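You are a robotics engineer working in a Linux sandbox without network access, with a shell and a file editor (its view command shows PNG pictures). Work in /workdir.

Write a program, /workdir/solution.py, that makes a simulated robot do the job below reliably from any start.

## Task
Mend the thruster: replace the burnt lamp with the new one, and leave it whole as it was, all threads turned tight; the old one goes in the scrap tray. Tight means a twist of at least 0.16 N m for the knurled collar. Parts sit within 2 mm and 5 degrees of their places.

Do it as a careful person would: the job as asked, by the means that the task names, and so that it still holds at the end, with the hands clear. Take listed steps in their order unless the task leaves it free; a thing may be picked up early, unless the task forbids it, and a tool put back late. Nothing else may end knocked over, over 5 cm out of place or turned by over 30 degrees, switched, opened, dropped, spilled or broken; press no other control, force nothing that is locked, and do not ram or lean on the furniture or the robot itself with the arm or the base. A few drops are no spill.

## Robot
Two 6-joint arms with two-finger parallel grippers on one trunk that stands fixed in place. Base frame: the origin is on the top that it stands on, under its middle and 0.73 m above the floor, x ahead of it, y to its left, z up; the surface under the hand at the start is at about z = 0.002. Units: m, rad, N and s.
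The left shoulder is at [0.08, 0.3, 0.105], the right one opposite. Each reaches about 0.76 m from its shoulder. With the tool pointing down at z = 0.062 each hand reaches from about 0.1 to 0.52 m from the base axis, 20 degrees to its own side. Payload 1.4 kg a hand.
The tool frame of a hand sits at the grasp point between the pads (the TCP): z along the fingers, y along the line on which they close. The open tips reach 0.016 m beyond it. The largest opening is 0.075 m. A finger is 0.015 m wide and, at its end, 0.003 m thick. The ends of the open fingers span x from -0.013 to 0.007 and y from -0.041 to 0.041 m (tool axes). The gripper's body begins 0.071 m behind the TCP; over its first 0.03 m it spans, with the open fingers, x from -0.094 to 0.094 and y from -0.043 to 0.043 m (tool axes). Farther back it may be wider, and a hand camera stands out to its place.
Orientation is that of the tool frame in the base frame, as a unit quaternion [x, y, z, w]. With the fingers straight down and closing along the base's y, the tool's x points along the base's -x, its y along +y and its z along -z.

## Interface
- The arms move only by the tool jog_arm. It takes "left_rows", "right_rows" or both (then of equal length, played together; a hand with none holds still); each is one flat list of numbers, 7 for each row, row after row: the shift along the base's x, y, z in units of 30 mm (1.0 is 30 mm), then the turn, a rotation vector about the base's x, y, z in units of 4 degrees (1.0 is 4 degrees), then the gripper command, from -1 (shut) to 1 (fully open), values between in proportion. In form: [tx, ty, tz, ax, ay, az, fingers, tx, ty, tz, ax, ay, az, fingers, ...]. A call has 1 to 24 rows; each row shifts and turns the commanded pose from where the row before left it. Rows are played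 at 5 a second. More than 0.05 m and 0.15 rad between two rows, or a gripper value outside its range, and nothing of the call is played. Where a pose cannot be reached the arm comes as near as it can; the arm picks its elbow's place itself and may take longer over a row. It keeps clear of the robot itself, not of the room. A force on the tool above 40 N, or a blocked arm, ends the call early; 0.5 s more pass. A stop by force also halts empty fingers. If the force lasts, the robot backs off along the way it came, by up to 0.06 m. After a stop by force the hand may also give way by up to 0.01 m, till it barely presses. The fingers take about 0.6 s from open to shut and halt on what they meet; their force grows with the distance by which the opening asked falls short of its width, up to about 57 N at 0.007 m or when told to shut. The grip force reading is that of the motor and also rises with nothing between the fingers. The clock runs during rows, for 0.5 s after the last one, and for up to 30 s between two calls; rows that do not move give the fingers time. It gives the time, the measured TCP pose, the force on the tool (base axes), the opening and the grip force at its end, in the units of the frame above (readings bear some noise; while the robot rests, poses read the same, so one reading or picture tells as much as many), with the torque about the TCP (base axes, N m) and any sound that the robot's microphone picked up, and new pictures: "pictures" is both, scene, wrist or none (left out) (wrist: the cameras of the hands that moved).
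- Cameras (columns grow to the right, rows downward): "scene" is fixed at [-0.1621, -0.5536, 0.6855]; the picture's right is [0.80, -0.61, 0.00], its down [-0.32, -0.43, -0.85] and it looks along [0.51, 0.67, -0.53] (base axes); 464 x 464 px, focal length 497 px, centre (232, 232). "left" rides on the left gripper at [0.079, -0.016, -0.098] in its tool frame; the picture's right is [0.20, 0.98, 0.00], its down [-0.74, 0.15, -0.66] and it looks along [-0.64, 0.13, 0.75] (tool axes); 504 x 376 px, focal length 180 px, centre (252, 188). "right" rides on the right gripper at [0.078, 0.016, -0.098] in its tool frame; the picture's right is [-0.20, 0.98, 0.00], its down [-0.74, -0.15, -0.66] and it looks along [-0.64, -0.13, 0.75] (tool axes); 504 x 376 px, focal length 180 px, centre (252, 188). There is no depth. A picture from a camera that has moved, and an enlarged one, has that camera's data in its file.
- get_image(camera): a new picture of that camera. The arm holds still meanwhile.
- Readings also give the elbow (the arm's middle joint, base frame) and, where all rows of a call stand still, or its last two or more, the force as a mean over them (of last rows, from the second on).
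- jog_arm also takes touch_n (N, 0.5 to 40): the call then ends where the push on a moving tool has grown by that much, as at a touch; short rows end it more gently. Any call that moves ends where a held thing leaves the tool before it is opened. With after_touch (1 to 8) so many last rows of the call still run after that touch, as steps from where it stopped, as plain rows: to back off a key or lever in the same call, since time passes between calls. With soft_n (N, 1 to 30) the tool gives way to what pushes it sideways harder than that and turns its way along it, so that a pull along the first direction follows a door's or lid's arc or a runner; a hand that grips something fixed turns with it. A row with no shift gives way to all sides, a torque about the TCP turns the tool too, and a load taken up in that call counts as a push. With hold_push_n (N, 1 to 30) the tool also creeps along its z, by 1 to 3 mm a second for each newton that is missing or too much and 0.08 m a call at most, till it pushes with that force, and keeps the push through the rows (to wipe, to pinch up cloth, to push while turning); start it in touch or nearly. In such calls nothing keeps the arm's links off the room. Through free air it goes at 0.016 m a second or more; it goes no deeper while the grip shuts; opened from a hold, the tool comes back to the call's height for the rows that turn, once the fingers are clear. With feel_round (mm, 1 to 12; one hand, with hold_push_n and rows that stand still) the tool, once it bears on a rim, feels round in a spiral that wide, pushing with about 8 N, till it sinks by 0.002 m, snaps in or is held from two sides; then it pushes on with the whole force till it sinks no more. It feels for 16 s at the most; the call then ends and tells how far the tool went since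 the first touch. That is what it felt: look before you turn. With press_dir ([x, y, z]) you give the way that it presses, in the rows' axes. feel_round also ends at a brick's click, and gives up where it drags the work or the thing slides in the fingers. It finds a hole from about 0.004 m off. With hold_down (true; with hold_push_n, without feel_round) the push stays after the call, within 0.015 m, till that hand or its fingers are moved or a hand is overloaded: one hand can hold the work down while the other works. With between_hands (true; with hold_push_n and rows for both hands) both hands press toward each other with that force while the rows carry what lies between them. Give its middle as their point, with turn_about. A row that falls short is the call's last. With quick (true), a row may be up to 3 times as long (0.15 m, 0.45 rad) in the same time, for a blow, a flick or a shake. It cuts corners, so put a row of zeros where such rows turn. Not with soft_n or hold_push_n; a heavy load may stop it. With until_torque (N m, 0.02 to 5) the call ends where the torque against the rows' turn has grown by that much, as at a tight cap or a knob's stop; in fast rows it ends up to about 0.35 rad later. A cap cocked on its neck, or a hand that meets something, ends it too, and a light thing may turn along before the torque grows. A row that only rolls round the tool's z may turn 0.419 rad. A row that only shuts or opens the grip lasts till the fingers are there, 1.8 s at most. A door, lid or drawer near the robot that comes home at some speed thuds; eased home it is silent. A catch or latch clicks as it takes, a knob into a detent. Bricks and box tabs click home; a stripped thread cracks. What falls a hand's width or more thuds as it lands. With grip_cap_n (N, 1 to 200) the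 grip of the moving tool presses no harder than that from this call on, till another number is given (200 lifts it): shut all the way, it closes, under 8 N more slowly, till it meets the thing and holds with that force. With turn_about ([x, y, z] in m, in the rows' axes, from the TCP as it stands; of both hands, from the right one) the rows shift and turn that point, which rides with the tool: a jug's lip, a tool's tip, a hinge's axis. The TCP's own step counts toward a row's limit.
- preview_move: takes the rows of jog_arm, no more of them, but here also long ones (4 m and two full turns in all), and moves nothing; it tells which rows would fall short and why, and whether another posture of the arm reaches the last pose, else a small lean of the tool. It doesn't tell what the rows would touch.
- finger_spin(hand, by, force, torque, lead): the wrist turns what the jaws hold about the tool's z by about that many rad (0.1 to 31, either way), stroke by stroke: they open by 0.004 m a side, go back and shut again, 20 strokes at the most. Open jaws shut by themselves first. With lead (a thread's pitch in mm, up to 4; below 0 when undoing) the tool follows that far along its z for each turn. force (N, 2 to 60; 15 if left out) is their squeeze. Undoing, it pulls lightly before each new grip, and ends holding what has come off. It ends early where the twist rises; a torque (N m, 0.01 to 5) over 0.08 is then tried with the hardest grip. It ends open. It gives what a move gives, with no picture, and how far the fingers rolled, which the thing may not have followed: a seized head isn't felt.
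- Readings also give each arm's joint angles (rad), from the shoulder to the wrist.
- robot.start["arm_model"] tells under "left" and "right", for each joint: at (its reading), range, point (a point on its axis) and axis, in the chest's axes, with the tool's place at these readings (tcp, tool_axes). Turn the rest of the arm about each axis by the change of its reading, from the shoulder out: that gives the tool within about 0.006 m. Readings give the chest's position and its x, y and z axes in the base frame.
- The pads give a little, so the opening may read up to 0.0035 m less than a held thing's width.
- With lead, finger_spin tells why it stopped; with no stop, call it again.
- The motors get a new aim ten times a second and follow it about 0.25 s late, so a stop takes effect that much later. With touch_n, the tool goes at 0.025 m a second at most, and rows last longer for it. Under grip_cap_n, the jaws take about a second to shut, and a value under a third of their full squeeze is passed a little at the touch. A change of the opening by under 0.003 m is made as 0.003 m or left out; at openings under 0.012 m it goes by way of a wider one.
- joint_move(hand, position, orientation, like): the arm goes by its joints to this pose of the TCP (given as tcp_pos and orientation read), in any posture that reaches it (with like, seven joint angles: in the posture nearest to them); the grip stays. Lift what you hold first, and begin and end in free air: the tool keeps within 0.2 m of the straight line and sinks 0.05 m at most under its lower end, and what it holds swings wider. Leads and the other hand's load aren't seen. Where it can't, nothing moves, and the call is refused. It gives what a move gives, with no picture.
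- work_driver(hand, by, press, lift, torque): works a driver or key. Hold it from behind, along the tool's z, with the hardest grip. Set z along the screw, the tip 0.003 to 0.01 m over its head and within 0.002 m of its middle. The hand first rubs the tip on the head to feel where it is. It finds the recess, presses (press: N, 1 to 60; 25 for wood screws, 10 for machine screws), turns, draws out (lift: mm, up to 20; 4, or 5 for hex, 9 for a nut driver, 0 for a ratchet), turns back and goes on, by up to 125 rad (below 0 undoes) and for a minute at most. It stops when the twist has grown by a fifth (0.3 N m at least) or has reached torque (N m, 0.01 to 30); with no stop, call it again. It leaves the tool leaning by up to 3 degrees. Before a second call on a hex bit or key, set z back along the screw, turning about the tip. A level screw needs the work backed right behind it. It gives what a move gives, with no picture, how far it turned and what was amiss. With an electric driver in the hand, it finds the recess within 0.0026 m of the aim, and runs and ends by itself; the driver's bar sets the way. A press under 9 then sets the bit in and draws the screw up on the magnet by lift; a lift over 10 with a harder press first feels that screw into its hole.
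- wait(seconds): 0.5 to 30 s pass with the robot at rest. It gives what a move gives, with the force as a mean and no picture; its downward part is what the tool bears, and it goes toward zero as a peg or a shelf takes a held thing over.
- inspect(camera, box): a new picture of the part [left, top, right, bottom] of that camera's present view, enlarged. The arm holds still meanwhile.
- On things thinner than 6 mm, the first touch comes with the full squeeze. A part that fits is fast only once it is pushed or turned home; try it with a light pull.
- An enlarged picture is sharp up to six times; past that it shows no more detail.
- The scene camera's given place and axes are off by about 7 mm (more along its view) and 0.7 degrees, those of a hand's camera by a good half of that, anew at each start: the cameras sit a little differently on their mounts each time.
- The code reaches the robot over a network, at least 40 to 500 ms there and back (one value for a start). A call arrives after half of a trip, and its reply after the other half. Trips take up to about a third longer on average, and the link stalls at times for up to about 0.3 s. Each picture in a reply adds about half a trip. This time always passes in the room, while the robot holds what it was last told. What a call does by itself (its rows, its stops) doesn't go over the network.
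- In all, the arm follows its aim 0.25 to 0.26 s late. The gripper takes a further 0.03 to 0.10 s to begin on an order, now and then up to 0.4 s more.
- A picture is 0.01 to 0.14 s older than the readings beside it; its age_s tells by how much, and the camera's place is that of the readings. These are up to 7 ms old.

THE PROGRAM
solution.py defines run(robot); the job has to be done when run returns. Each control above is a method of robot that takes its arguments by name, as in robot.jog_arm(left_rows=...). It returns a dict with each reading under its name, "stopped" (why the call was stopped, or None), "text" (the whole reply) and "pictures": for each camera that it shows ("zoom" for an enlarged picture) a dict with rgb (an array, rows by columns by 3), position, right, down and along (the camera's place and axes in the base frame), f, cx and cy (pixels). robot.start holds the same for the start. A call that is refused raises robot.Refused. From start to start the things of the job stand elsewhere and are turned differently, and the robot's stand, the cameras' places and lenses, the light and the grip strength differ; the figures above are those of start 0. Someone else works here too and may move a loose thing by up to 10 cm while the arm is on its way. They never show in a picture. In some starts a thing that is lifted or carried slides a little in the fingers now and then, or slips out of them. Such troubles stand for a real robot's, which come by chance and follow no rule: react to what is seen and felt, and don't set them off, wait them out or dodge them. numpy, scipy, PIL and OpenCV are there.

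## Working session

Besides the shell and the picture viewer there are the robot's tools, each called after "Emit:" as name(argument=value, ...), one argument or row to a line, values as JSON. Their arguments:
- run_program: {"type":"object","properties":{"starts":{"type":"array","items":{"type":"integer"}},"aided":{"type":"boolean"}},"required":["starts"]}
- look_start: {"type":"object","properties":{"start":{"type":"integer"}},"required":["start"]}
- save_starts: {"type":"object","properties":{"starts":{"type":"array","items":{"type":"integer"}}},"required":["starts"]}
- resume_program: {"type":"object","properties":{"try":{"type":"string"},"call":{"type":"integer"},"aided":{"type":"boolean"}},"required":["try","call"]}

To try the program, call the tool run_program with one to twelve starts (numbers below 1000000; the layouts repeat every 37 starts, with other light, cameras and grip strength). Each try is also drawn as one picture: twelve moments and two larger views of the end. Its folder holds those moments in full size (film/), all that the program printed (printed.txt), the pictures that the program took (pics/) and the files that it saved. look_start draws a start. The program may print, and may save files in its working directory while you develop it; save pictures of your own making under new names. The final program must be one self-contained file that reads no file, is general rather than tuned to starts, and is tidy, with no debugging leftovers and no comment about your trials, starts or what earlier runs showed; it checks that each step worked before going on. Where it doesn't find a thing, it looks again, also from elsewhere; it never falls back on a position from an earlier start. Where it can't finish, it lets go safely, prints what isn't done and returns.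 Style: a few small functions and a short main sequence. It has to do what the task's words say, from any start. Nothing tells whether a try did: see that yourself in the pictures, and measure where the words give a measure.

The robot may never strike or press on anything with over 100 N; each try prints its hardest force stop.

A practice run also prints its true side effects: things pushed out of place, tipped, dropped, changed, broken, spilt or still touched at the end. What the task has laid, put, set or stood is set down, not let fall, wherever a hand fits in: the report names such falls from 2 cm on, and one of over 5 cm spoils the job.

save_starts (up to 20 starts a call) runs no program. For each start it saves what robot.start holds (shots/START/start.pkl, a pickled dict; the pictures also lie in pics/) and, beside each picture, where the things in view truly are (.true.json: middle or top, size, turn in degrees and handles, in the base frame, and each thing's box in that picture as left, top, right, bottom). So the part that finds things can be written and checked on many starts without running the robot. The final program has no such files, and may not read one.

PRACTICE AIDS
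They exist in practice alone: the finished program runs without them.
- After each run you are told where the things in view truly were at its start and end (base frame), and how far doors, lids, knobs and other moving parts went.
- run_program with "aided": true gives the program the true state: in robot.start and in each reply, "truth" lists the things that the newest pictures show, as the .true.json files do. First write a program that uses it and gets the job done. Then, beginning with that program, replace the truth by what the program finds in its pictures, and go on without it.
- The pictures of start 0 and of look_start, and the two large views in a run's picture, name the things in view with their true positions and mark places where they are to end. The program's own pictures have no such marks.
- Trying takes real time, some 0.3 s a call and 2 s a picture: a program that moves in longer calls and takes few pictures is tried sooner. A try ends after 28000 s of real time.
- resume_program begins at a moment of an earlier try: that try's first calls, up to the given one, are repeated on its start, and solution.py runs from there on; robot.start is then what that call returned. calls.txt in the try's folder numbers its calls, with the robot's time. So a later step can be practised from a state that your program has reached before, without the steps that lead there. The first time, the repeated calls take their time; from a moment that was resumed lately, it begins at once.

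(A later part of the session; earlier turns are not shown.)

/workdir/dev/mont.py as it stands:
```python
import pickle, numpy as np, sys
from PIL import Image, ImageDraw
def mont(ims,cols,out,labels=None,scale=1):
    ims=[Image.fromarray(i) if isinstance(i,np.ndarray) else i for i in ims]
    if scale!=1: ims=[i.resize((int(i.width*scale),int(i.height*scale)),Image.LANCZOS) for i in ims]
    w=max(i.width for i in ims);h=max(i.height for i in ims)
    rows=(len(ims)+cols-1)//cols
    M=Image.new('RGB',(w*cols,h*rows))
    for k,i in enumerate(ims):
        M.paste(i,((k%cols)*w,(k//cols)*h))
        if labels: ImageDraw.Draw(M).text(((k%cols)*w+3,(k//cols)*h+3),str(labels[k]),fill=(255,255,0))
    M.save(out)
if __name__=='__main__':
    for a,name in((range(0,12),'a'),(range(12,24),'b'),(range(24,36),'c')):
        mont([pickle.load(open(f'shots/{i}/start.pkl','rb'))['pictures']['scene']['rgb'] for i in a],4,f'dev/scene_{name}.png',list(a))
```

View /workdir/dev/m.png

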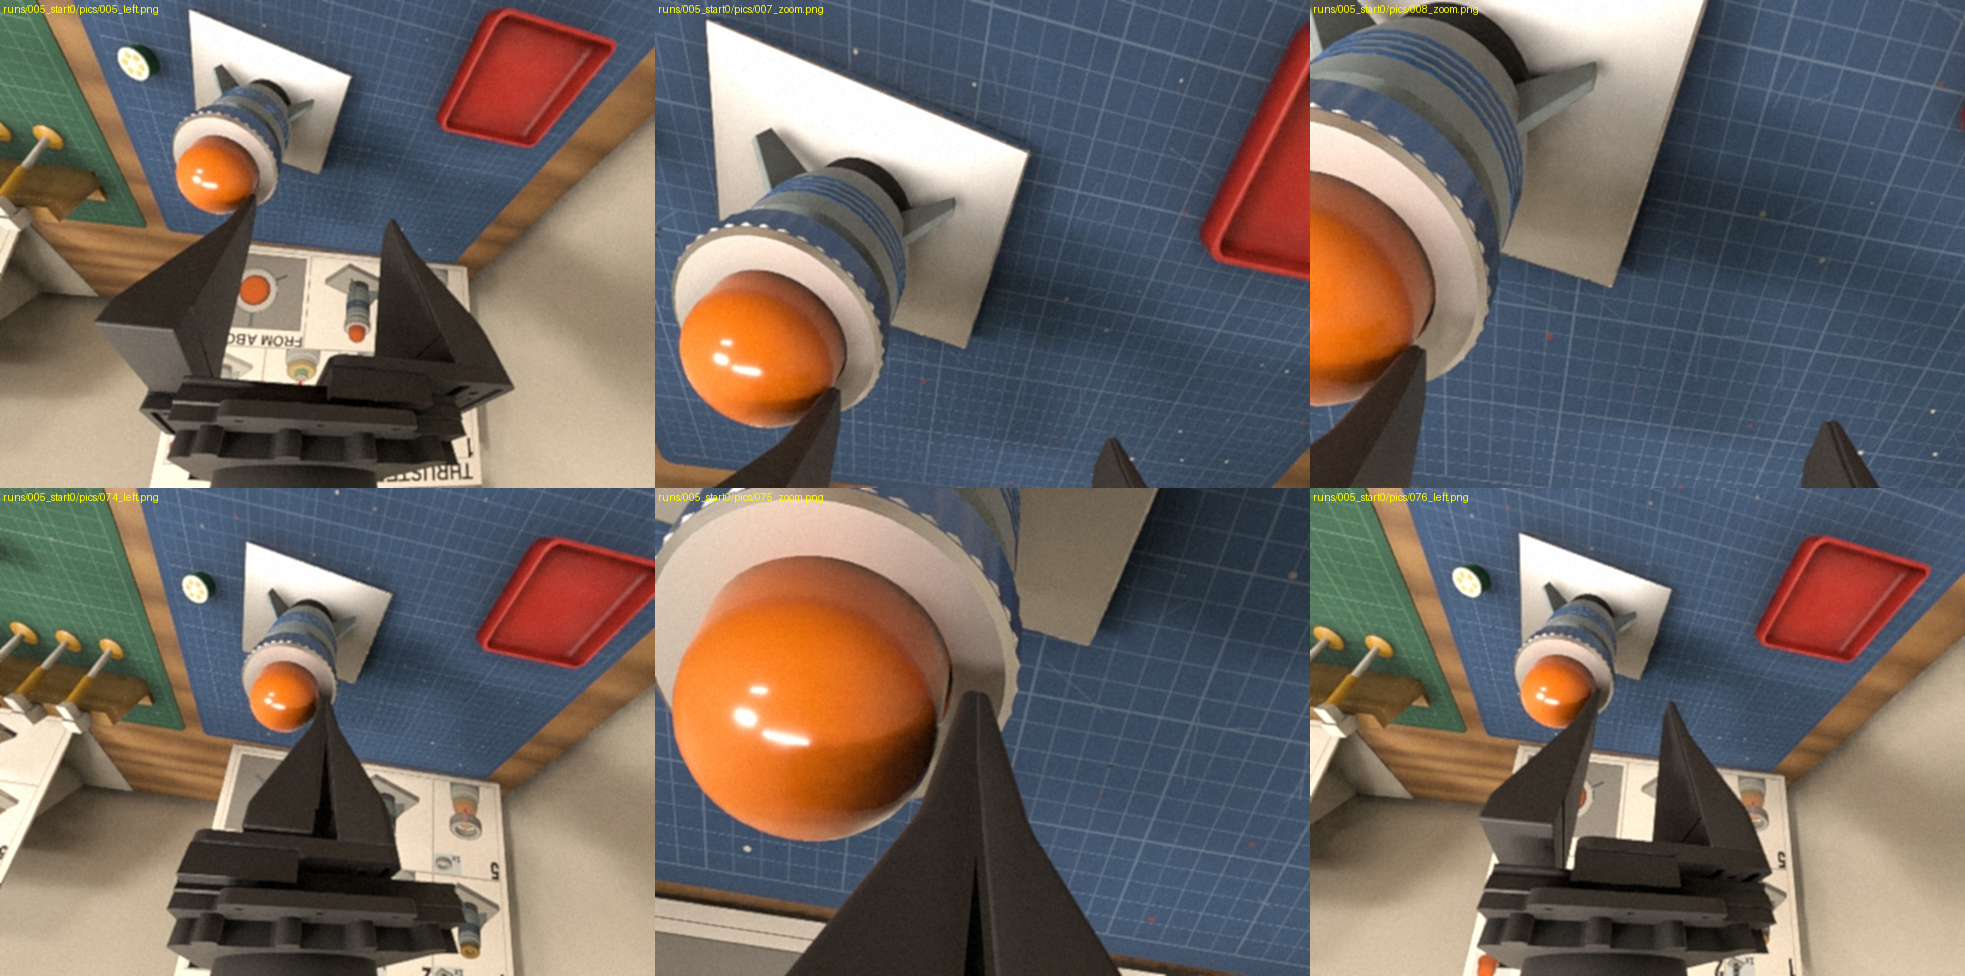

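```bash
cd /workdir; python3 -c "
import sys; sys.path.insert(0,'dev')
from mont import *
a=range(12,37)
mont([pickle.load(open(f'shots/{i}/start.pkl','rb'))['pictures']['scene']['rgb'] for i in a],5,'dev/m.png',list(a),0.8)
a=range(0,37)
mont([pickle.load(open(f'shots/{i}/start.pkl','rb'))['pictures']['left']['rgb'] for i in a],6,'dev/m2.png',list(a),0.6)
for i in a:
    s=pickle.load(open(f'shots/{i}/start.pkl','rb'))
    from scipy.spatial.transform import Rotation as Rot
    p=s['pictures']['left'];R=Rot.from_quat(s['left_orientation']).as_matrix()
    print(i,p['f'],p['rgb'].shape,np.round(R.T@(p['position']-s['left_tcp_pos']),4),np.round(R.T@p['along'],3),np.round(R.T@p['right'],3),s['chest position'],np.round(s['arm_model']['left']['point'][0],3))
"
```

```text
0 180.3 (376, 504, 3) [ 0.0781 -0.0168 -0.0976] [-0.642  0.133  0.755] [0.204 0.979 0.001] [0.0001, -0.0, 0.105] [ 0.06   0.3   -0.041]
1 180.3 (376, 504, 3) [ 0.0792 -0.0163 -0.0965] [-0.642  0.133  0.755] [ 0.203  0.979 -0.001] [0.0, -0.0002, 0.1049] [ 0.06   0.3   -0.041]
2 180.3 (376, 504, 3) [ 0.0779 -0.0168 -0.0973] [-0.644  0.135  0.753] [ 0.202  0.979 -0.003] [-0.0001, -0.0002, 0.1051] [ 0.06   0.3   -0.041]
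3 180.3 (376, 504, 3) [ 0.0785 -0.0173 -0.0976] [-0.643  0.134  0.754] [ 0.203  0.979 -0.001] [0.0, -0.0001, 0.1049] [ 0.06   0.3   -0.041]
4 180.3 (376, 504, 3) [ 0.0794 -0.0166 -0.0975] [-0.643  0.133  0.754] [ 0.202  0.979 -0.   ] [-0.0001, -0.0001, 0.1051] [ 0.06   0.3   -0.041]
5 180.3 (376, 504, 3) [ 0.078  -0.0166 -0.0978] [-0.643  0.132  0.754] [0.202 0.98  0.   ] [0.0, -0.0001, 0.1051] [ 0.06   0.3   -0.041]
6 180.3 (376, 504, 3) [ 0.0786 -0.0171 -0.0978] [-0.642  0.132  0.756] [0.203 0.979 0.001] [0.0002, -0.0001, 0.105] [ 0.06   0.3   -0.041]
7 180.3 (376, 504, 3) [ 0.0793 -0.0169 -0.0977] [-0.644  0.134  0.753] [ 0.202  0.979 -0.001] [0.0, 0.0001, 0.1051] [ 0.06   0.3   -0.041]
8 180.3 (376, 504, 3) [ 0.0793 -0.0164 -0.0975] [-0.642  0.136  0.755] [ 0.205  0.979 -0.002] [0.0002, 0.0, 0.1049] [ 0.06   0.3   -0.041]
9 180.3 (376, 504, 3) [ 0.0789 -0.0158 -0.0972] [-0.644  0.134  0.753] [ 0.203  0.979 -0.001] [-0.0001, 0.0, 0.1052] [ 0.06   0.3   -0.041]
10 180.3 (376, 504, 3) [ 0.0787 -0.0171 -0.0978] [-0.643  0.133  0.754] [0.204 0.979 0.002] [-0.0001, 0.0002, 0.105] [ 0.06   0.3   -0.041]
11 180.3 (376, 504, 3) [ 0.079  -0.0169 -0.0975] [-0.644  0.133  0.754] [ 0.201  0.98  -0.001] [-0.0, -0.0, 0.1049] [ 0.06   0.3   -0.041]
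12 180.3 (376, 504, 3) [ 0.079  -0.0159 -0.0975] [-0.643  0.133  0.754] [ 0.203  0.979 -0.   ] [-0.0, 0.0001, 0.1051] [ 0.06   0.3   -0.041]
13 180.3 (376, 504, 3) [ 0.0795 -0.0163 -0.0976] [-0.643  0.134  0.754] [ 0.204  0.979 -0.001] [0.0001, 0.0, 0.105] [ 0.06   0.3   -0.041]
14 180.3 (376, 504, 3) [ 0.0784 -0.0158 -0.0973] [-0.644  0.135  0.753] [ 0.203  0.979 -0.001] [-0.0002, 0.0, 0.1049] [ 0.06   0.3   -0.041]
15 180.3 (376, 504, 3) [ 0.0795 -0.0167 -0.0975] [-0.645  0.134  0.752] [ 0.204  0.979 -0.   ] [0.0001, -0.0002, 0.1051] [ 0.06   0.3   -0.041]
16 180.3 (376, 504, 3) [ 0.0787 -0.0169 -0.0974] [-0.643  0.135  0.754] [ 0.204  0.979 -0.   ] [-0.0, -0.0001, 0.1049] [ 0.06   0.3   -0.041]
17 180.3 (376, 504, 3) [ 0.0767 -0.0164 -0.095 ] [-0.644  0.131  0.753] [0.201 0.98  0.001] [0.0001, -0.0001, 0.1051] [ 0.06   0.3   -0.041]
18 180.3 (376, 504, 3) [ 0.0777 -0.0166 -0.0977] [-0.644  0.135  0.753] [ 0.205  0.979 -0.001] [0.0, -0.0001, 0.1051] [ 0.06   0.3   -0.041]
19 180.3 (376, 504, 3) [ 0.0779 -0.0161 -0.0974] [-0.644  0.134  0.753] [ 0.203  0.979 -0.001] [-0.0002, 0.0001, 0.105] [ 0.06   0.3   -0.041]
20 180.3 (376, 504, 3) [ 0.0787 -0.0173 -0.0976] [-0.643  0.135  0.754] [ 0.203  0.979 -0.002] [-0.0, 0.0001, 0.1052] [ 0.06   0.3   -0.041]
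21 180.3 (376, 504, 3) [ 0.0792 -0.016  -0.0977] [-0.643  0.132  0.754] [0.203 0.979 0.001] [-0.0001, 0.0, 0.1048] [ 0.06   0.3   -0.041]
22 180.3 (376, 504, 3) [ 0.0785 -0.0156 -0.0979] [-0.642  0.135  0.755] [ 0.203  0.979 -0.002] [-0.0003, -0.0, 0.1049] [ 0.06   0.3   -0.041]
23 180.3 (376, 504, 3) [ 0.0781 -0.0159 -0.0975] [-0.644  0.134  0.753] [ 0.203  0.979 -0.001] [0.0, -0.0, 0.105] [ 0.06   0.3   -0.041]
24 180.3 (376, 504, 3) [ 0.0785 -0.0167 -0.0974] [-0.643  0.133  0.754] [ 0.202  0.979 -0.   ] [-0.0001, -0.0001, 0.105] [ 0.06   0.3   -0.041]
25 180.3 (376, 504, 3) [ 0.0782 -0.0162 -0.0974] [-0.643  0.135  0.754] [ 0.203  0.979 -0.002] [-0.0001, -0.0001, 0.105] [ 0.06   0.3   -0.041]
26 180.3 (376, 504, 3) [ 0.0782 -0.0157 -0.0976] [-0.644  0.137  0.753] [ 0.204  0.979 -0.003] [0.0, -0.0002, 0.1051] [ 0.06   0.3   -0.041]
27 180.3 (376, 504, 3) [ 0.0783 -0.0153 -0.0975] [-0.643  0.132  0.755] [0.202 0.98  0.   ] [0.0001, -0.0002, 0.1053] [ 0.06   0.3   -0.041]
28 180.3 (376, 504, 3) [ 0.0787 -0.0159 -0.0976] [-0.642  0.134  0.755] [0.204 0.979 0.   ] [0.0001, 0.0002, 0.105] [ 0.06   0.3   -0.041]
29 180.3 (376, 504, 3) [ 0.0791 -0.016  -0.0975] [-0.643  0.132  0.754] [0.202 0.979 0.001] [-0.0001, -0.0001, 0.105] [ 0.06   0.3   -0.041]
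30 180.3 (376, 504, 3) [ 0.0793 -0.0157 -0.0975] [-0.646  0.134  0.752] [ 0.201  0.98  -0.001] [-0.0001, 0.0001, 0.105] [ 0.06   0.3   -0.041]
31 180.3 (376, 504, 3) [ 0.0793 -0.0167 -0.0977] [-0.643  0.132  0.754] [0.202 0.979 0.001] [-0.0001, -0.0001, 0.1051] [ 0.06   0.3   -0.041]
32 180.3 (376, 504, 3) [ 0.0788 -0.0156 -0.0977] [-0.643  0.133  0.754] [ 0.202  0.98  -0.   ] [0.0001, 0.0, 0.105] [ 0.06   0.3   -0.041]
33 180.3 (376, 504, 3) [ 0.0781 -0.0167 -0.0976] [-0.642  0.134  0.755] [ 0.203  0.979 -0.001] [-0.0, -0.0, 0.1051] [ 0.06   0.3   -0.041]
34 180.3 (376, 504, 3) [ 0.0796 -0.0163 -0.0973] [-0.645  0.133  0.752] [ 0.202  0.979 -0.   ] [0.0002, -0.0, 0.1051] [ 0.06   0.3   -0.041]
35 180.3 (376, 504, 3) [ 0.0791 -0.0153 -0.0973] [-0.643  0.133  0.754] [0.202 0.979 0.   ] [-0.0, -0.0, 0.1051] [ 0.06   0.3   -0.041]
36 180.3 (376, 504, 3) [ 0.0792 -0.0165 -0.0978] [-0.641  0.134  0.755] [ 0.203  0.979 -0.001] [-0.0001, -0.0001, 0.1049] [ 0.06   0.3   -0.041]
```

View /workdir/dev/m.png

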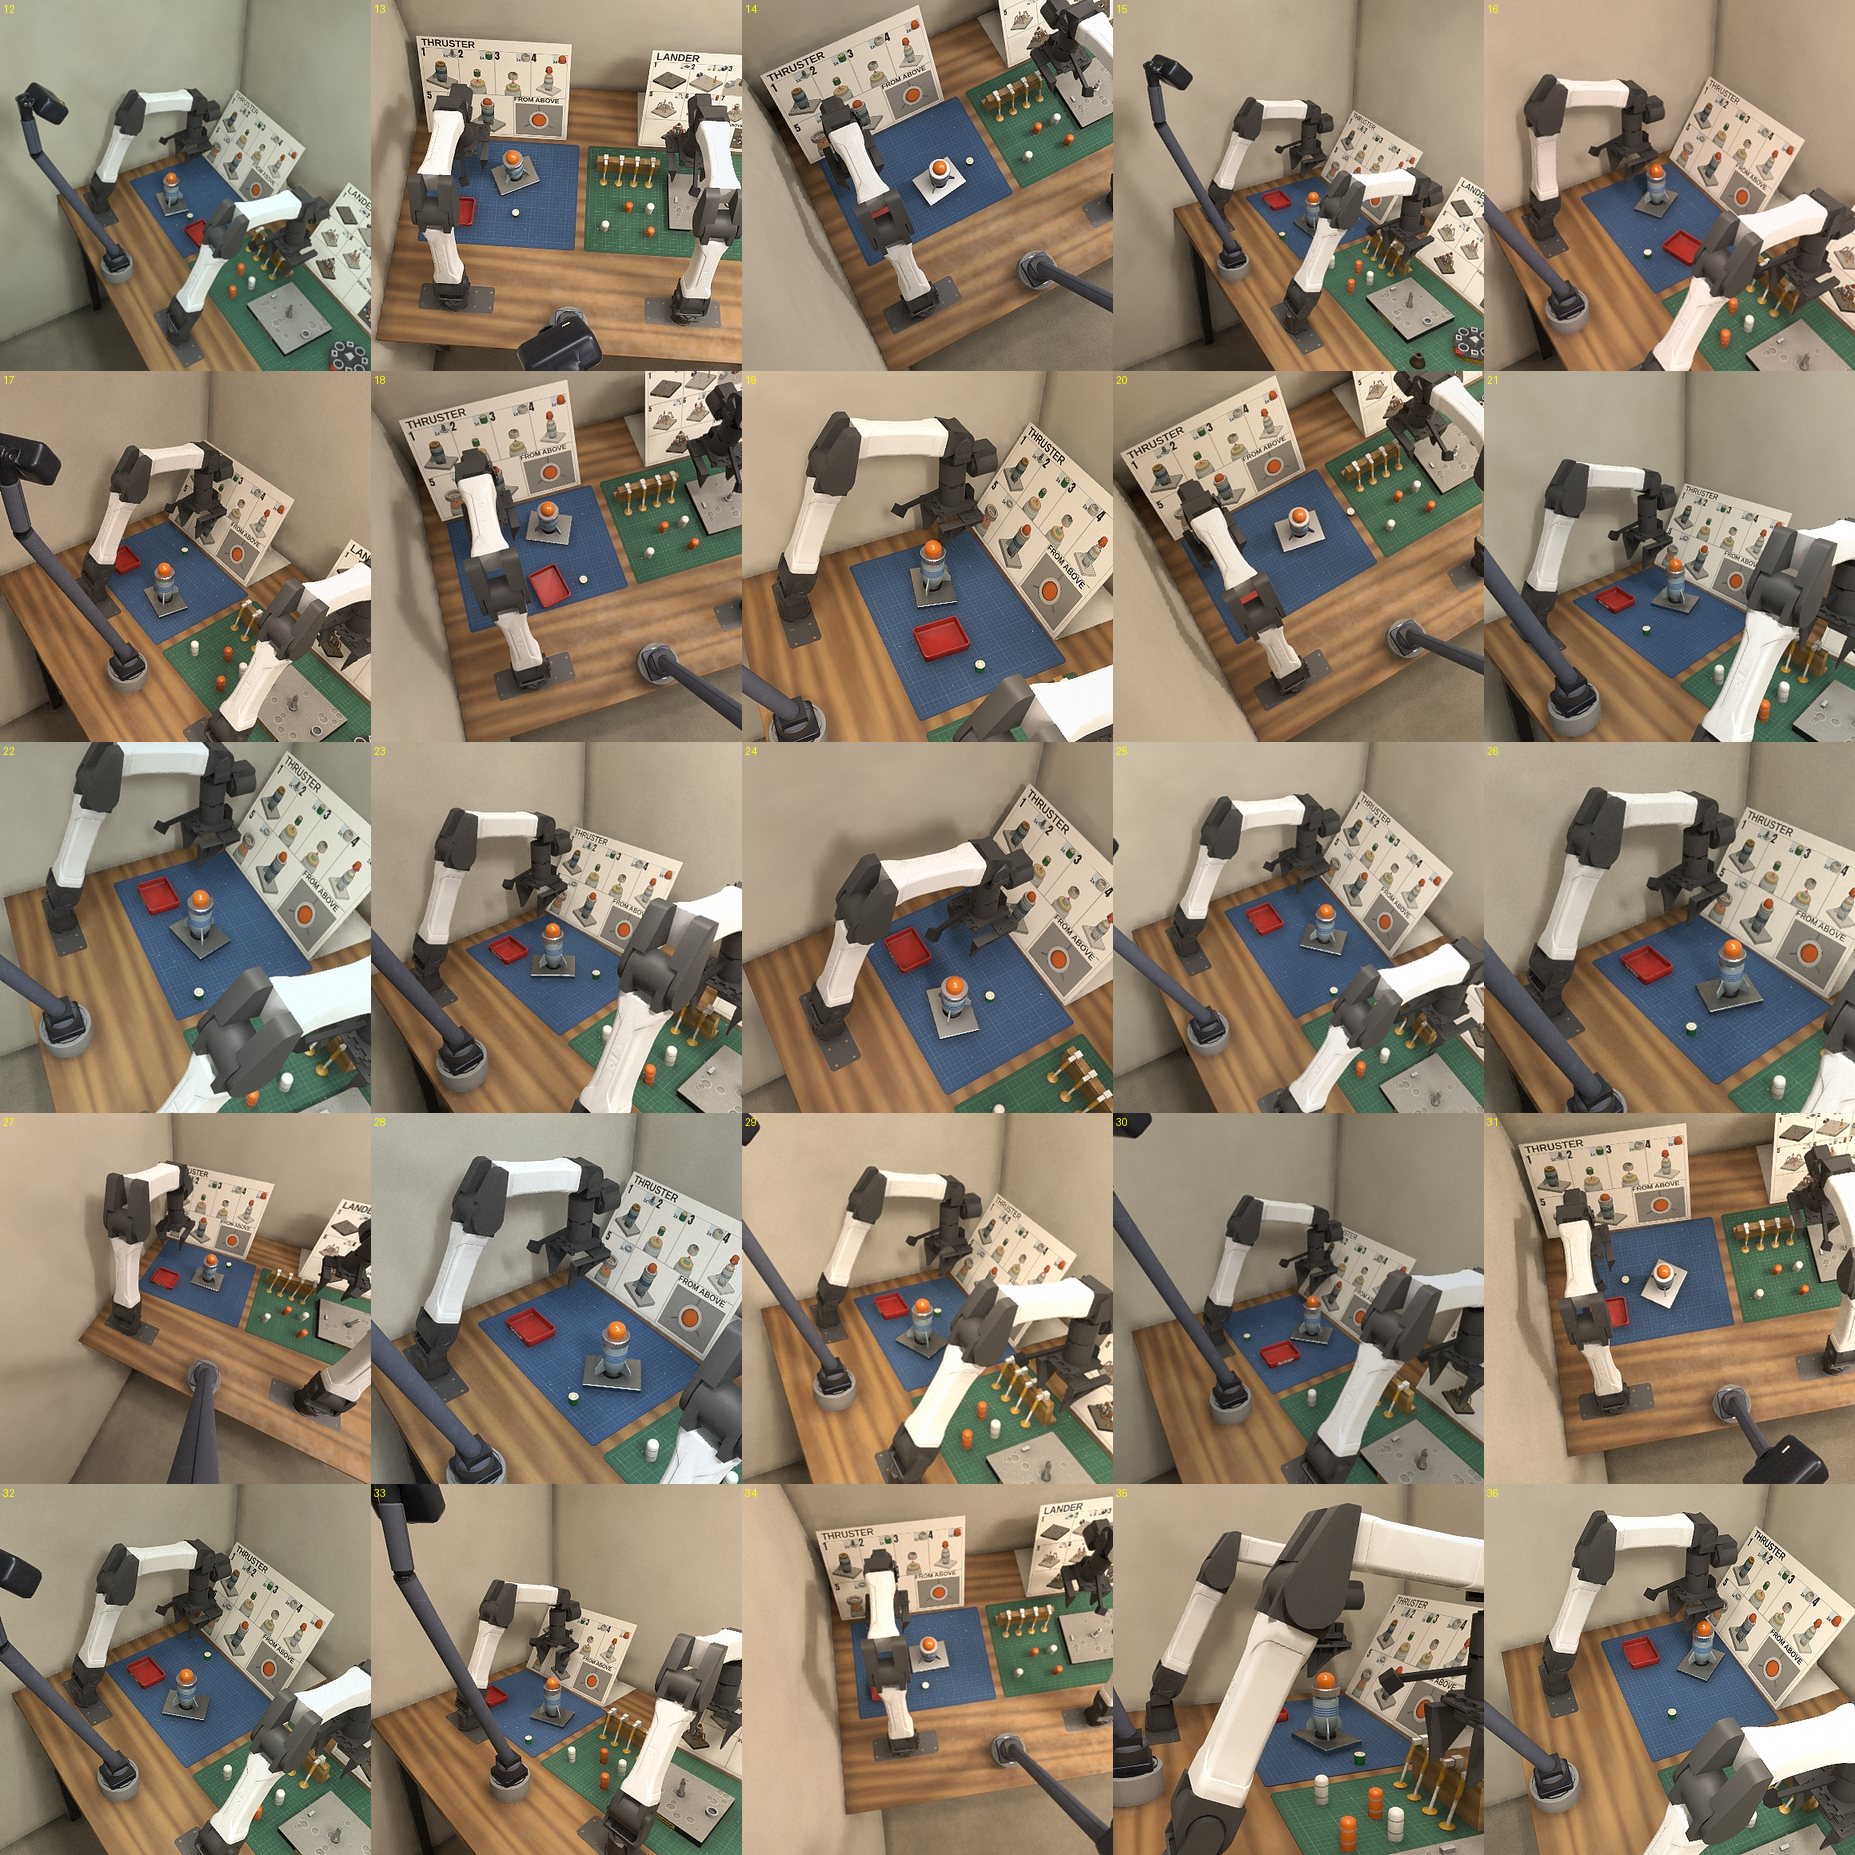

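View /workdir/dev/m2.png

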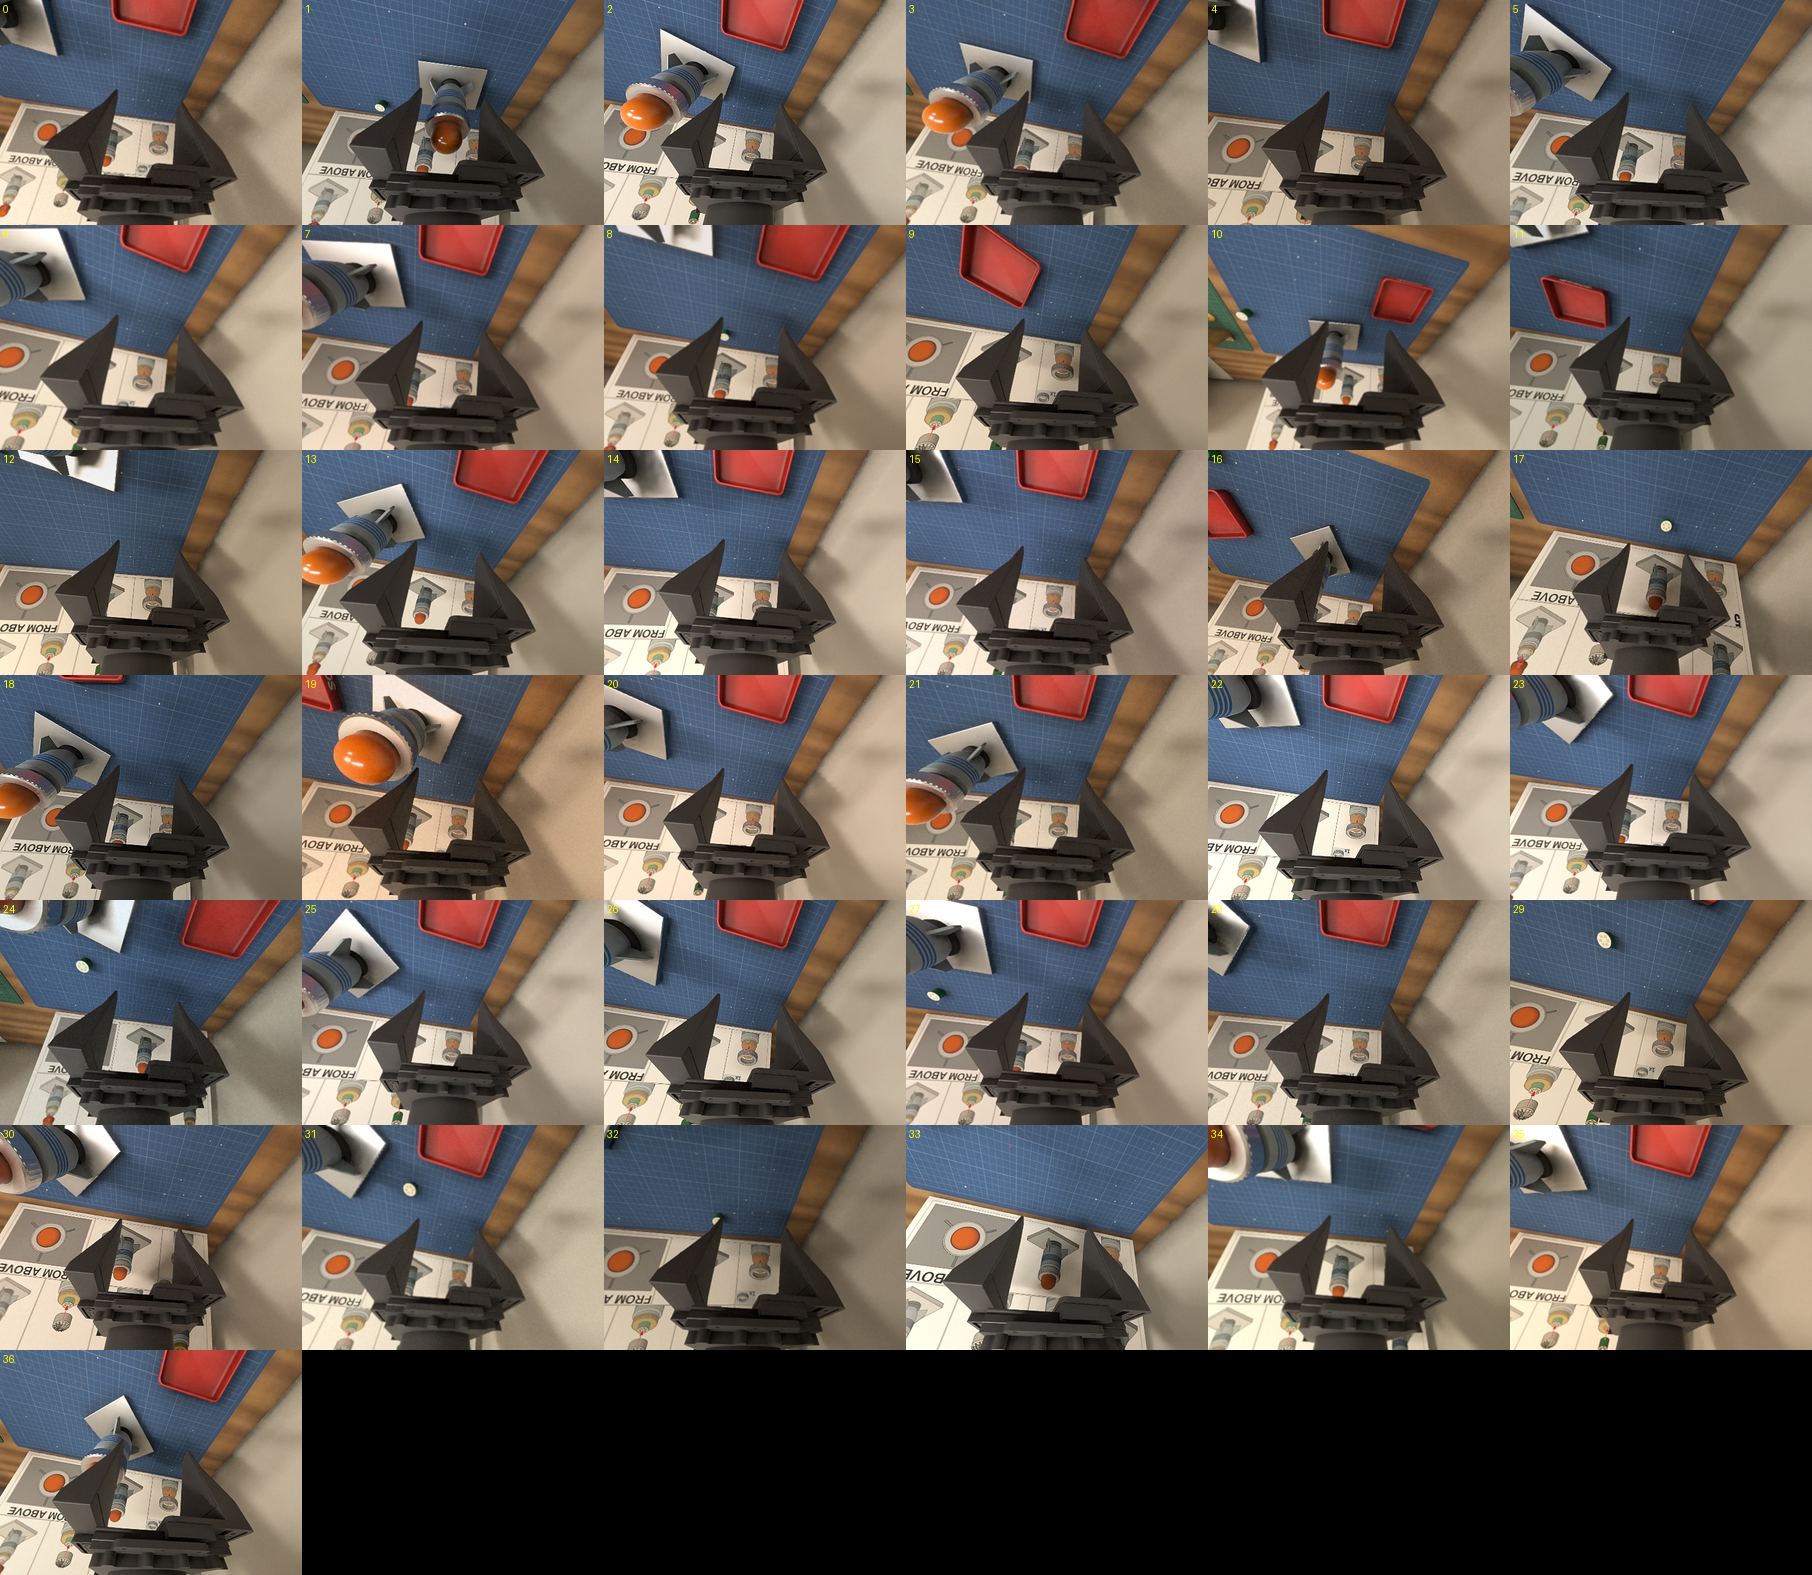

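```bash
cd /workdir; cat > dev/grid.py <<'E'
import numpy as np, cv2, pickle, time, sys
from scipy.spatial.transform import Rotation as Rot
from scipy.optimize import least_squares
MAT_Z=0.002; CELL=0.01
class View:
    def __init__(s,pic):
        s.rgb=pic['rgb']; s.f=pic['f']; s.c=np.array([pic['cx'],pic['cy']])-0.5
        s.p=np.array(pic['position'],float)
        s.R=Rot.from_matrix(np.array([pic['right'],pic['down'],pic['along']]).T).as_matrix()
    def rays(s,uv):
        uv=np.asarray(uv,float)
        return np.concatenate([(uv-s.c)/s.f,np.ones(uv.shape[:-1]+(1,))],-1)
    def pixel(s,P):
        q=(np.asarray(P)-s.p)@s.R
        return q[...,:2]/np.maximum(q[...,2:],1e-3)*s.f+s.c
    def ground(s,uv,z):
        d=s.rays(uv)@s.R.T
        return s.p+d*(z-s.p[2])/d[...,2:]
    def sample(s,img,P):
        uv=s.pixel(P).astype(np.float32)
        return cv2.remap(img,uv[...,0],uv[...,1],cv2.INTER_LINEAR)
def blur(a,s): return cv2.GaussianBlur(a,(0,0),s)
def mat_mask(rgb):
    r,g,b=np.moveaxis(blur(rgb.astype(np.float32),1.5),-1,0)
    m=(b>1.25*r)&(b>1.08*g)&(g>1.08*r)&(b>30)
    return cv2.erode(m.astype(np.uint8),np.ones((5,5),np.uint8)).astype(np.float32)
def line_image(v):
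    m=mat_mask(v.rgb)
    g=np.log(v.rgb.astype(np.float32).sum(-1)+30)
    s=v.f/45
    hp=g-blur(g*m,s)/(blur(m,s)+1e-6)
    return np.clip(hp,-0.15,0.25)*m,m
def fit_grid(v,dbg=False):
    lines,m=line_image(v)
    step=CELL/8; k=2*np.pi/CELL
    for stage in range(4):
        n=np.arange(-224,224)
        cen=np.round((v.p+0.3*v.p[2]*v.R[:,2])[:2]/0.05)*0.05
        X,Y=np.meshgrid(cen[0]+n*step,cen[1]+n*step,indexing='ij')
        P=np.dstack([X,Y,np.full_like(X,MAT_Z)])
        flat=v.sample(lines,P); cover=blur(v.sample(m,P),6)[4::8,4::8]
        z=[]
        for A in (X,Y):
            w=flat*np.exp(-1j*k*A)
            b=blur(np.dstack([w.real,w.imag]).astype(np.float32),7)[4::8,4::8]
            z.append((b[...,0]+1j*b[...,1])*(cover>0.6))
        z=np.dstack(z)
        S=P[4::8,4::8]; d=S-v.p
        def shift(x,idx):
            dd=d[idx]@Rot.from_rotvec(x[:3]).as_matrix().T
            p=v.p+x[3:]
            return (p+dd*(MAT_Z-p[2])/dd[:,2:]-S[idx])[:,:2]*k
        if stage<2:
            I,J=np.nonzero(cover[:-1,:-1]>0.6)
            a=(np.r_[I,I],np.r_[J,J]); b=(np.r_[I+1,I],np.r_[J,J+1])
            q=z[b]*z[a].conj(); w=np.abs(q)**0.5; w=np.minimum(w/np.percentile(w,70),1)
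            f=lambda x:np.r_[(w*(shift(x,b)-shift(x,a)-np.angle(q))).ravel(),x[3:5]*100]
            sol=least_squares(f,np.zeros(6),loss='cauchy',f_scale=0.05,x_scale=[1,1,1,.2,.2,.2])
        else:
            a=np.nonzero(cover>0.6); q=z[a]; w=np.abs(q); w=np.minimum(w/np.percentile(w,70),1)
            mean=np.angle(q.sum(0)); ph=mean+np.angle(q*np.exp(-1j*mean))
            f=lambda x:(w*(shift(x,a)-ph)).ravel()
            sol=least_squares(f,np.r_[0,0,0,mean/k,0],loss='cauchy',f_scale=0.15,x_scale=[1,1,1,.2,.2,.2])
            coh=np.abs(q.sum(0))/np.abs(q).sum(0)
        x=sol.x
        v.R=Rot.from_rotvec(x[:3]).as_matrix()@v.R; v.p=v.p+x[3:]
        if dbg: print(stage,np.round(np.degrees(x[:3]),2),np.round(x[3:]*1e3,2),np.std(sol.fun).round(3),len(sol.fun))
    flat=v.sample(lines,P)
    prof=[flat.sum(1)[::8],flat.sum(0)[::8]]
    cov=v.sample(m,P); cov=[cov.sum(1)[::8],cov.sum(0)[::8]]
    maj=[]
    for pr,cv,c0 in zip(prof,cov,cen):
        idx=np.arange(-28,28)%5
        maj.append(np.bincount(idx,pr)/np.bincount(idx,cv))
    return coh,np.array(maj),len(q),flat
if __name__=='__main__':
    for i in range(37):
        s=pickle.load(open(f'/workdir/shots/{i}/start.pkl','rb'))
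        v=View(s['pictures']['left']); R0,p0=v.R.copy(),v.p.copy()
        t=time.time()
        coh,maj,n,flat=fit_grid(v,i<2)
        print(i,np.round(np.degrees(Rot.from_matrix(v.R@R0.T).as_rotvec()),2),np.round((v.p-p0)*1e3,1),coh.round(2),n,maj.argmax(1),(np.sort(maj)[:,-1]/np.sort(maj)[:,-2]).round(1),round(time.time()-t,2))
        if i==0: cv2.imwrite('/workdir/dev/m.png',cv2.resize(np.clip(128+flat*600,0,255).astype(np.uint8),None,fx=2,fy=2))
E
python3 dev/grid.py
```

```text
0 [-1.22 -4.23 -1.63] [ 0.    0.   -8.03] 0.132 2186
1 [-0.21 -0.25 -0.14] [-0.    0.   -0.73] 0.109 2234
2 [-0.04  0.05 -0.02] [-3.26  5.19  0.17] 0.176 1114
3 [-0.01 -0.01 -0.01] [ 0.    0.06 -0.05] 0.162 1126
0 [-1.48 -4.44 -1.79] [-3.3  5.2 -8.6] [0.99 0.97] 563 [3 2] [2. 2.] 0.58
0 [-0.99 -0.89 -1.17] [-0.    0.   -1.03] 0.082 2238
1 [-0.13  0.01 -0.07] [ 0.    0.   -0.05] 0.078 2186
2 [-0.03 -0.04 -0.01] [-3.87  1.33 -0.26] 0.101 1090
3 [-0.01 -0.01 -0.  ] [-0.02  0.03 -0.03] 0.107 1104
1 [-1.16 -0.93 -1.26] [-3.9  1.4 -1.4] [0.99 0.99] 552 [2 2] [1.7 1.9] 0.44
2 [-1.29  0.22  2.04] [-4.1 -0.3  6. ] [0.99 0.99] 403 [3 2] [1.5 1.7] 0.47
3 [-3.2   1.22  2.62] [ 4.8 -2.   5.1] [0.99 0.99] 495 [3 2] [1.7 1.9] 0.38
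4 [-0.79  3.92 -1.34] [ 0.4 -0.8  5.2] [0.99 0.98] 575 [2 2] [1.7 1.9] 0.45
5 [-1.08  2.54  0.97] [-3.  -1.1 -1.2] [0.99 0.98] 592 [2 2] [1.6 1.8] 0.45
6 [-0.1   0.67  6.67] [ 1.2  0.2 -4.8] [0.99 0.99] 439 [2 3] [1.9 1.9] 0.45
7 [-0.65  2.62  0.81] [ 4.4 -3.4 -0.3] [0.99 0.98] 435 [3 2] [1.9 2. ] 0.44
8 [-1.04 -1.07  1.37] [ 0.2 -1.8 -1.5] [0.99 0.99] 657 [3 2] [2.  2.1] 0.44
9 [-0.5   2.28  0.78] [ 4.3 -2.3  1.5] [0.99 0.99] 419 [3 2] [1.6 1.9] 0.42
10 [ 1.21 -1.24 -0.05] [-2.3 -4.7 -4.8] [0.99 0.98] 787 [3 2] [2.3 2.1] 0.51
11 [-0.7   1.26  1.14] [ 0.7 -0.6  8. ] [0.99 0.99] 529 [3 2] [1.7 2. ] 0.49
12 [ 1.7   1.15 -3.67] [3.4 1.5 4.8] [1.   0.99] 637 [3 2] [1.6 1.8] 0.51
13 [-1.53 -3.39  2.  ] [-1.7  2.  -8.5] [0.99 0.99] 472 [3 2] [1.8 2. ] 0.47
14 [ 1.59  3.28 -2.67] [-2.5 -2.7  7.2] [0.99 0.99] 560 [2 2] [1.7 1.9] 0.47
15 [-1.41  1.82 -2.94] [-1.  -2.9  1.2] [0.99 0.97] 587 [3 1] [1.9 2. ] 0.39
16 [-2.91  3.81  2.5 ] [-0.4 -0.7  5.6] [0.99 0.99] 698 [2 2] [1.9 1.9] 0.5
17 [-2.5   1.94 -0.6 ] [-4.   5.1 14.6] [0.99 1.  ] 570 [3 2] [1.5 1.8] 0.46
18 [ 0.45 -0.15 -0.45] [-0.6 -0.8  2.7] [0.99 0.98] 576 [3 2] [1.4 1.6] 0.48
19 [-0.87 -1.76  0.41] [-4.   3.2 -3.5] [0.99 0.99] 247 [3 2] [1.8 2. ] 0.45
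20 [ 0.68 -1.91  1.34] [3.6 6.1 1.2] [0.99 0.99] 524 [4 3] [1.8 1.9] 0.49
21 [ 1.42 -1.24 -2.6 ] [-3.3  0.2 -0.5] [0.99 0.99] 408 [3 2] [1.8 1.9] 0.45
22 [-0.17 -0.    0.65] [-0.3 -4.2 -4.1] [0.99 0.99] 547 [3 2] [1.5 1.8] 0.47
23 [ 0.89 -1.08  1.47] [ 3.5  0.4 -0.6] [0.99 0.99] 512 [3 3] [1.7 2.1] 0.4
24 [ 0.72 -3.75  0.28] [ 4.2 -0.6 -4.5] [0.99 0.98] 670 [4 2] [1.7 1.9] 0.46
25 [1.94 0.51 2.45] [ 0.8 -1.4  7.5] [0.99 0.99] 431 [3 3] [1.7 1.9] 0.41
26 [-0.09  1.38  2.51] [ 3.5 -2.8 -2. ] [0.99 0.99] 509 [3 2] [1.5 1.8] 0.27
27 [ 0.51  0.07 -0.57] [-0.6  5.   1.8] [0.99 0.99] 500 [3 3] [1.9 1.9] 0.27
28 [ 0.36  0.96 -2.81] [-0.   0.1  1.8] [0.99 0.99] 601 [3 2] [1.7 1.9] 0.29
29 [-1.98  0.36  3.15] [ 4.1 -4.3 -1.7] [0.99 1.  ] 526 [3 2] [1.5 1.8] 0.29
30 [-2.29 -2.79 -1.67] [0.3 1.7 2.1] [0.99 0.99] 330 [4 2] [1.3 1.6] 0.44
31 [-0.49  2.37  3.82] [ 2.7 -3.   6.6] [0.98 0.99] 519 [3 2] [1.8 1.9] 0.46
32 [ 2.6  -0.74 -4.52] [ 1.1  0.1 -7. ] [0.99 0.99] 509 [3 2] [1.6 1.9] 0.5
33 [-0.6  -0.14  2.39] [-4.1 -3.3 -8. ] [0.99 1.  ] 493 [2 2] [1.4 1.7] 0.47
34 [ 1.93  2.18 -3.91] [-2.4 -2.7  3.7] [0.98 0.99] 497 [2 2] [1.5 2.1] 0.43
35 [-0.74  2.1   1.38] [-0.4  3.9 11.4] [0.99 0.99] 540 [3 3] [2.1 2. ] 0.48
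36 [-1.57  1.42  2.66] [ 3.3  1.6 -2.3] [0.99 0.99] 568 [2 3] [1.7 1.8] 0.48
```

```bash
cd /workdir; cat > dev/lib0.py <<'E'
import numpy as np, pickle, os, sys
sys.path.insert(0,'/workdir/dev')
from scipy.spatial.transform import Rotation as Rot
from grid import *
np.set_printoptions(precision=4,suppress=True,linewidth=200)
SH=np.array([0.06,0.3])
DOWN=Rot.from_quat([0,1,0,0])
def ori(p,lean=0,spin=0):
    az=np.arctan2(p[1]-SH[1],p[0]-SH[0])
    return Rot.from_euler('z',az+np.radians(spin))*Rot.from_euler('y',-np.radians(lean))*DOWN
class Arm:
    def __init__(s,robot):
        s.robot=robot; s.r=robot.start; s.g=1; s.log=[]
        s.cp,s.cR=s.p,s.R
    p=property(lambda s:np.array(s.r['left_tcp_pos']))
    R=property(lambda s:Rot.from_quat(s.r['left_orientation']))
    def show(s,tag=''):
        r=s.r
        ex=[l for l in r['text'].split('\n') if not l.startswith(('t:','left_','right_','chest','left joints allow','right joints allow','head pan','truth'))]
        print(f"{tag:10s} t{r['t']} p{s.p} lag{np.round((s.p-s.cp)*1e3,1)} rot{np.round(np.degrees((s.R*s.cR.inv()).as_rotvec()),1)} F{r['left_force']} T{r['left_ft_torque']} w{r['left_width']} ff{r['left_finger_force']}",r['stopped'] or '',*ex)
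    def jog(s,d=(0,0,0),rv=(0,0,0),n=None,rest=0,tag=None,**kw):
        d=np.array(d,float);rv=np.array(rv,float)
        n=n or int(max(1,np.ceil(np.linalg.norm(d)/0.02),np.ceil(np.linalg.norm(rv)/0.1)))
        kw.setdefault('pictures','none')
        rows=(list(d/0.03/n)+list(np.degrees(rv)/4/n)+[s.g])*n+[0,0,0,0,0,0,s.g]*rest
        s.r=s.robot.jog_arm(left_rows=[float(x) for x in rows],**kw)
        s.cp=s.cp+d; s.cR=Rot.from_rotvec(rv)*s.cR
        if tag: s.show(tag)
        return s.r
    def go(s,p,R,**kw):
        return s.jog(np.array(p)-s.cp,(R*s.cR.inv()).as_rotvec(),**kw)
    def pic(s,box=None,tag='',cam='left'):
        r=s.robot.inspect(camera=cam,box=box) if box else s.robot.get_image(camera=cam)
        pic=r['pictures']['zoom' if box else cam]
        s.log.append(dict(tag=tag,pic=pic,r={k:v for k,v in s.r.items() if k!='pictures'},truth=r.get('truth')))
        s.truth=r.get('truth')
        return pic
    def save(s): pickle.dump(s.log,open('log.pkl','wb'))
E
cat > solution.py <<'E'
import sys; sys.path.insert(0,'/workdir/dev')
from lib0 import *
def run(robot):
    a=Arm(robot)
    p=a.p+[-0.06,0,0.03]
    a.go(p,ori(p,10),tag='back')
    p=np.array([0.30,0.28,0.2]); a.go(p,ori(p,15),tag='up')
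    a.pic(tag='full'); print(a.robot.inspect(camera='left',box=[160,120,244,183]).keys())
    a.pic([160,120,244,183],'tipL');a.pic([260,140,344,203],'tipR')
    a.pic([126,20,378,208],'z2')
    for ax in range(3):
        for s in (1,1,1,1,1,-1,-1,-1,-1,-1):
            d=np.zeros(3);d[ax]=s*0.001
            a.jog(d,tag=f'ax{ax} {s}')
    for ax in range(3):
        for s in (1,1,1,-1,-1,-1):
            d=np.zeros(3);d[ax]=s*0.01
            a.jog(rv=d,tag=f'rot{ax} {s}')
    p=np.array([0.38,0.25,0.12]); a.go(p,ori(p,0),tag='low')
    for sp in (0,-30,-60,-30,0,30,60,30,0):
        a.go(p,ori(p,0,sp),tag=f'spin{sp}')
        a.pic([126,20,378,208],f'spin{sp}')
    for g in (0.4,-0.3,-1):
        a.g=g;a.jog(n=3,tag='grip')
        a.pic([126,20,378,208],f'g{g}')
    a.pic([210,130,294,193],'shut')
    a.save()
E
```

```text
(no output)
```

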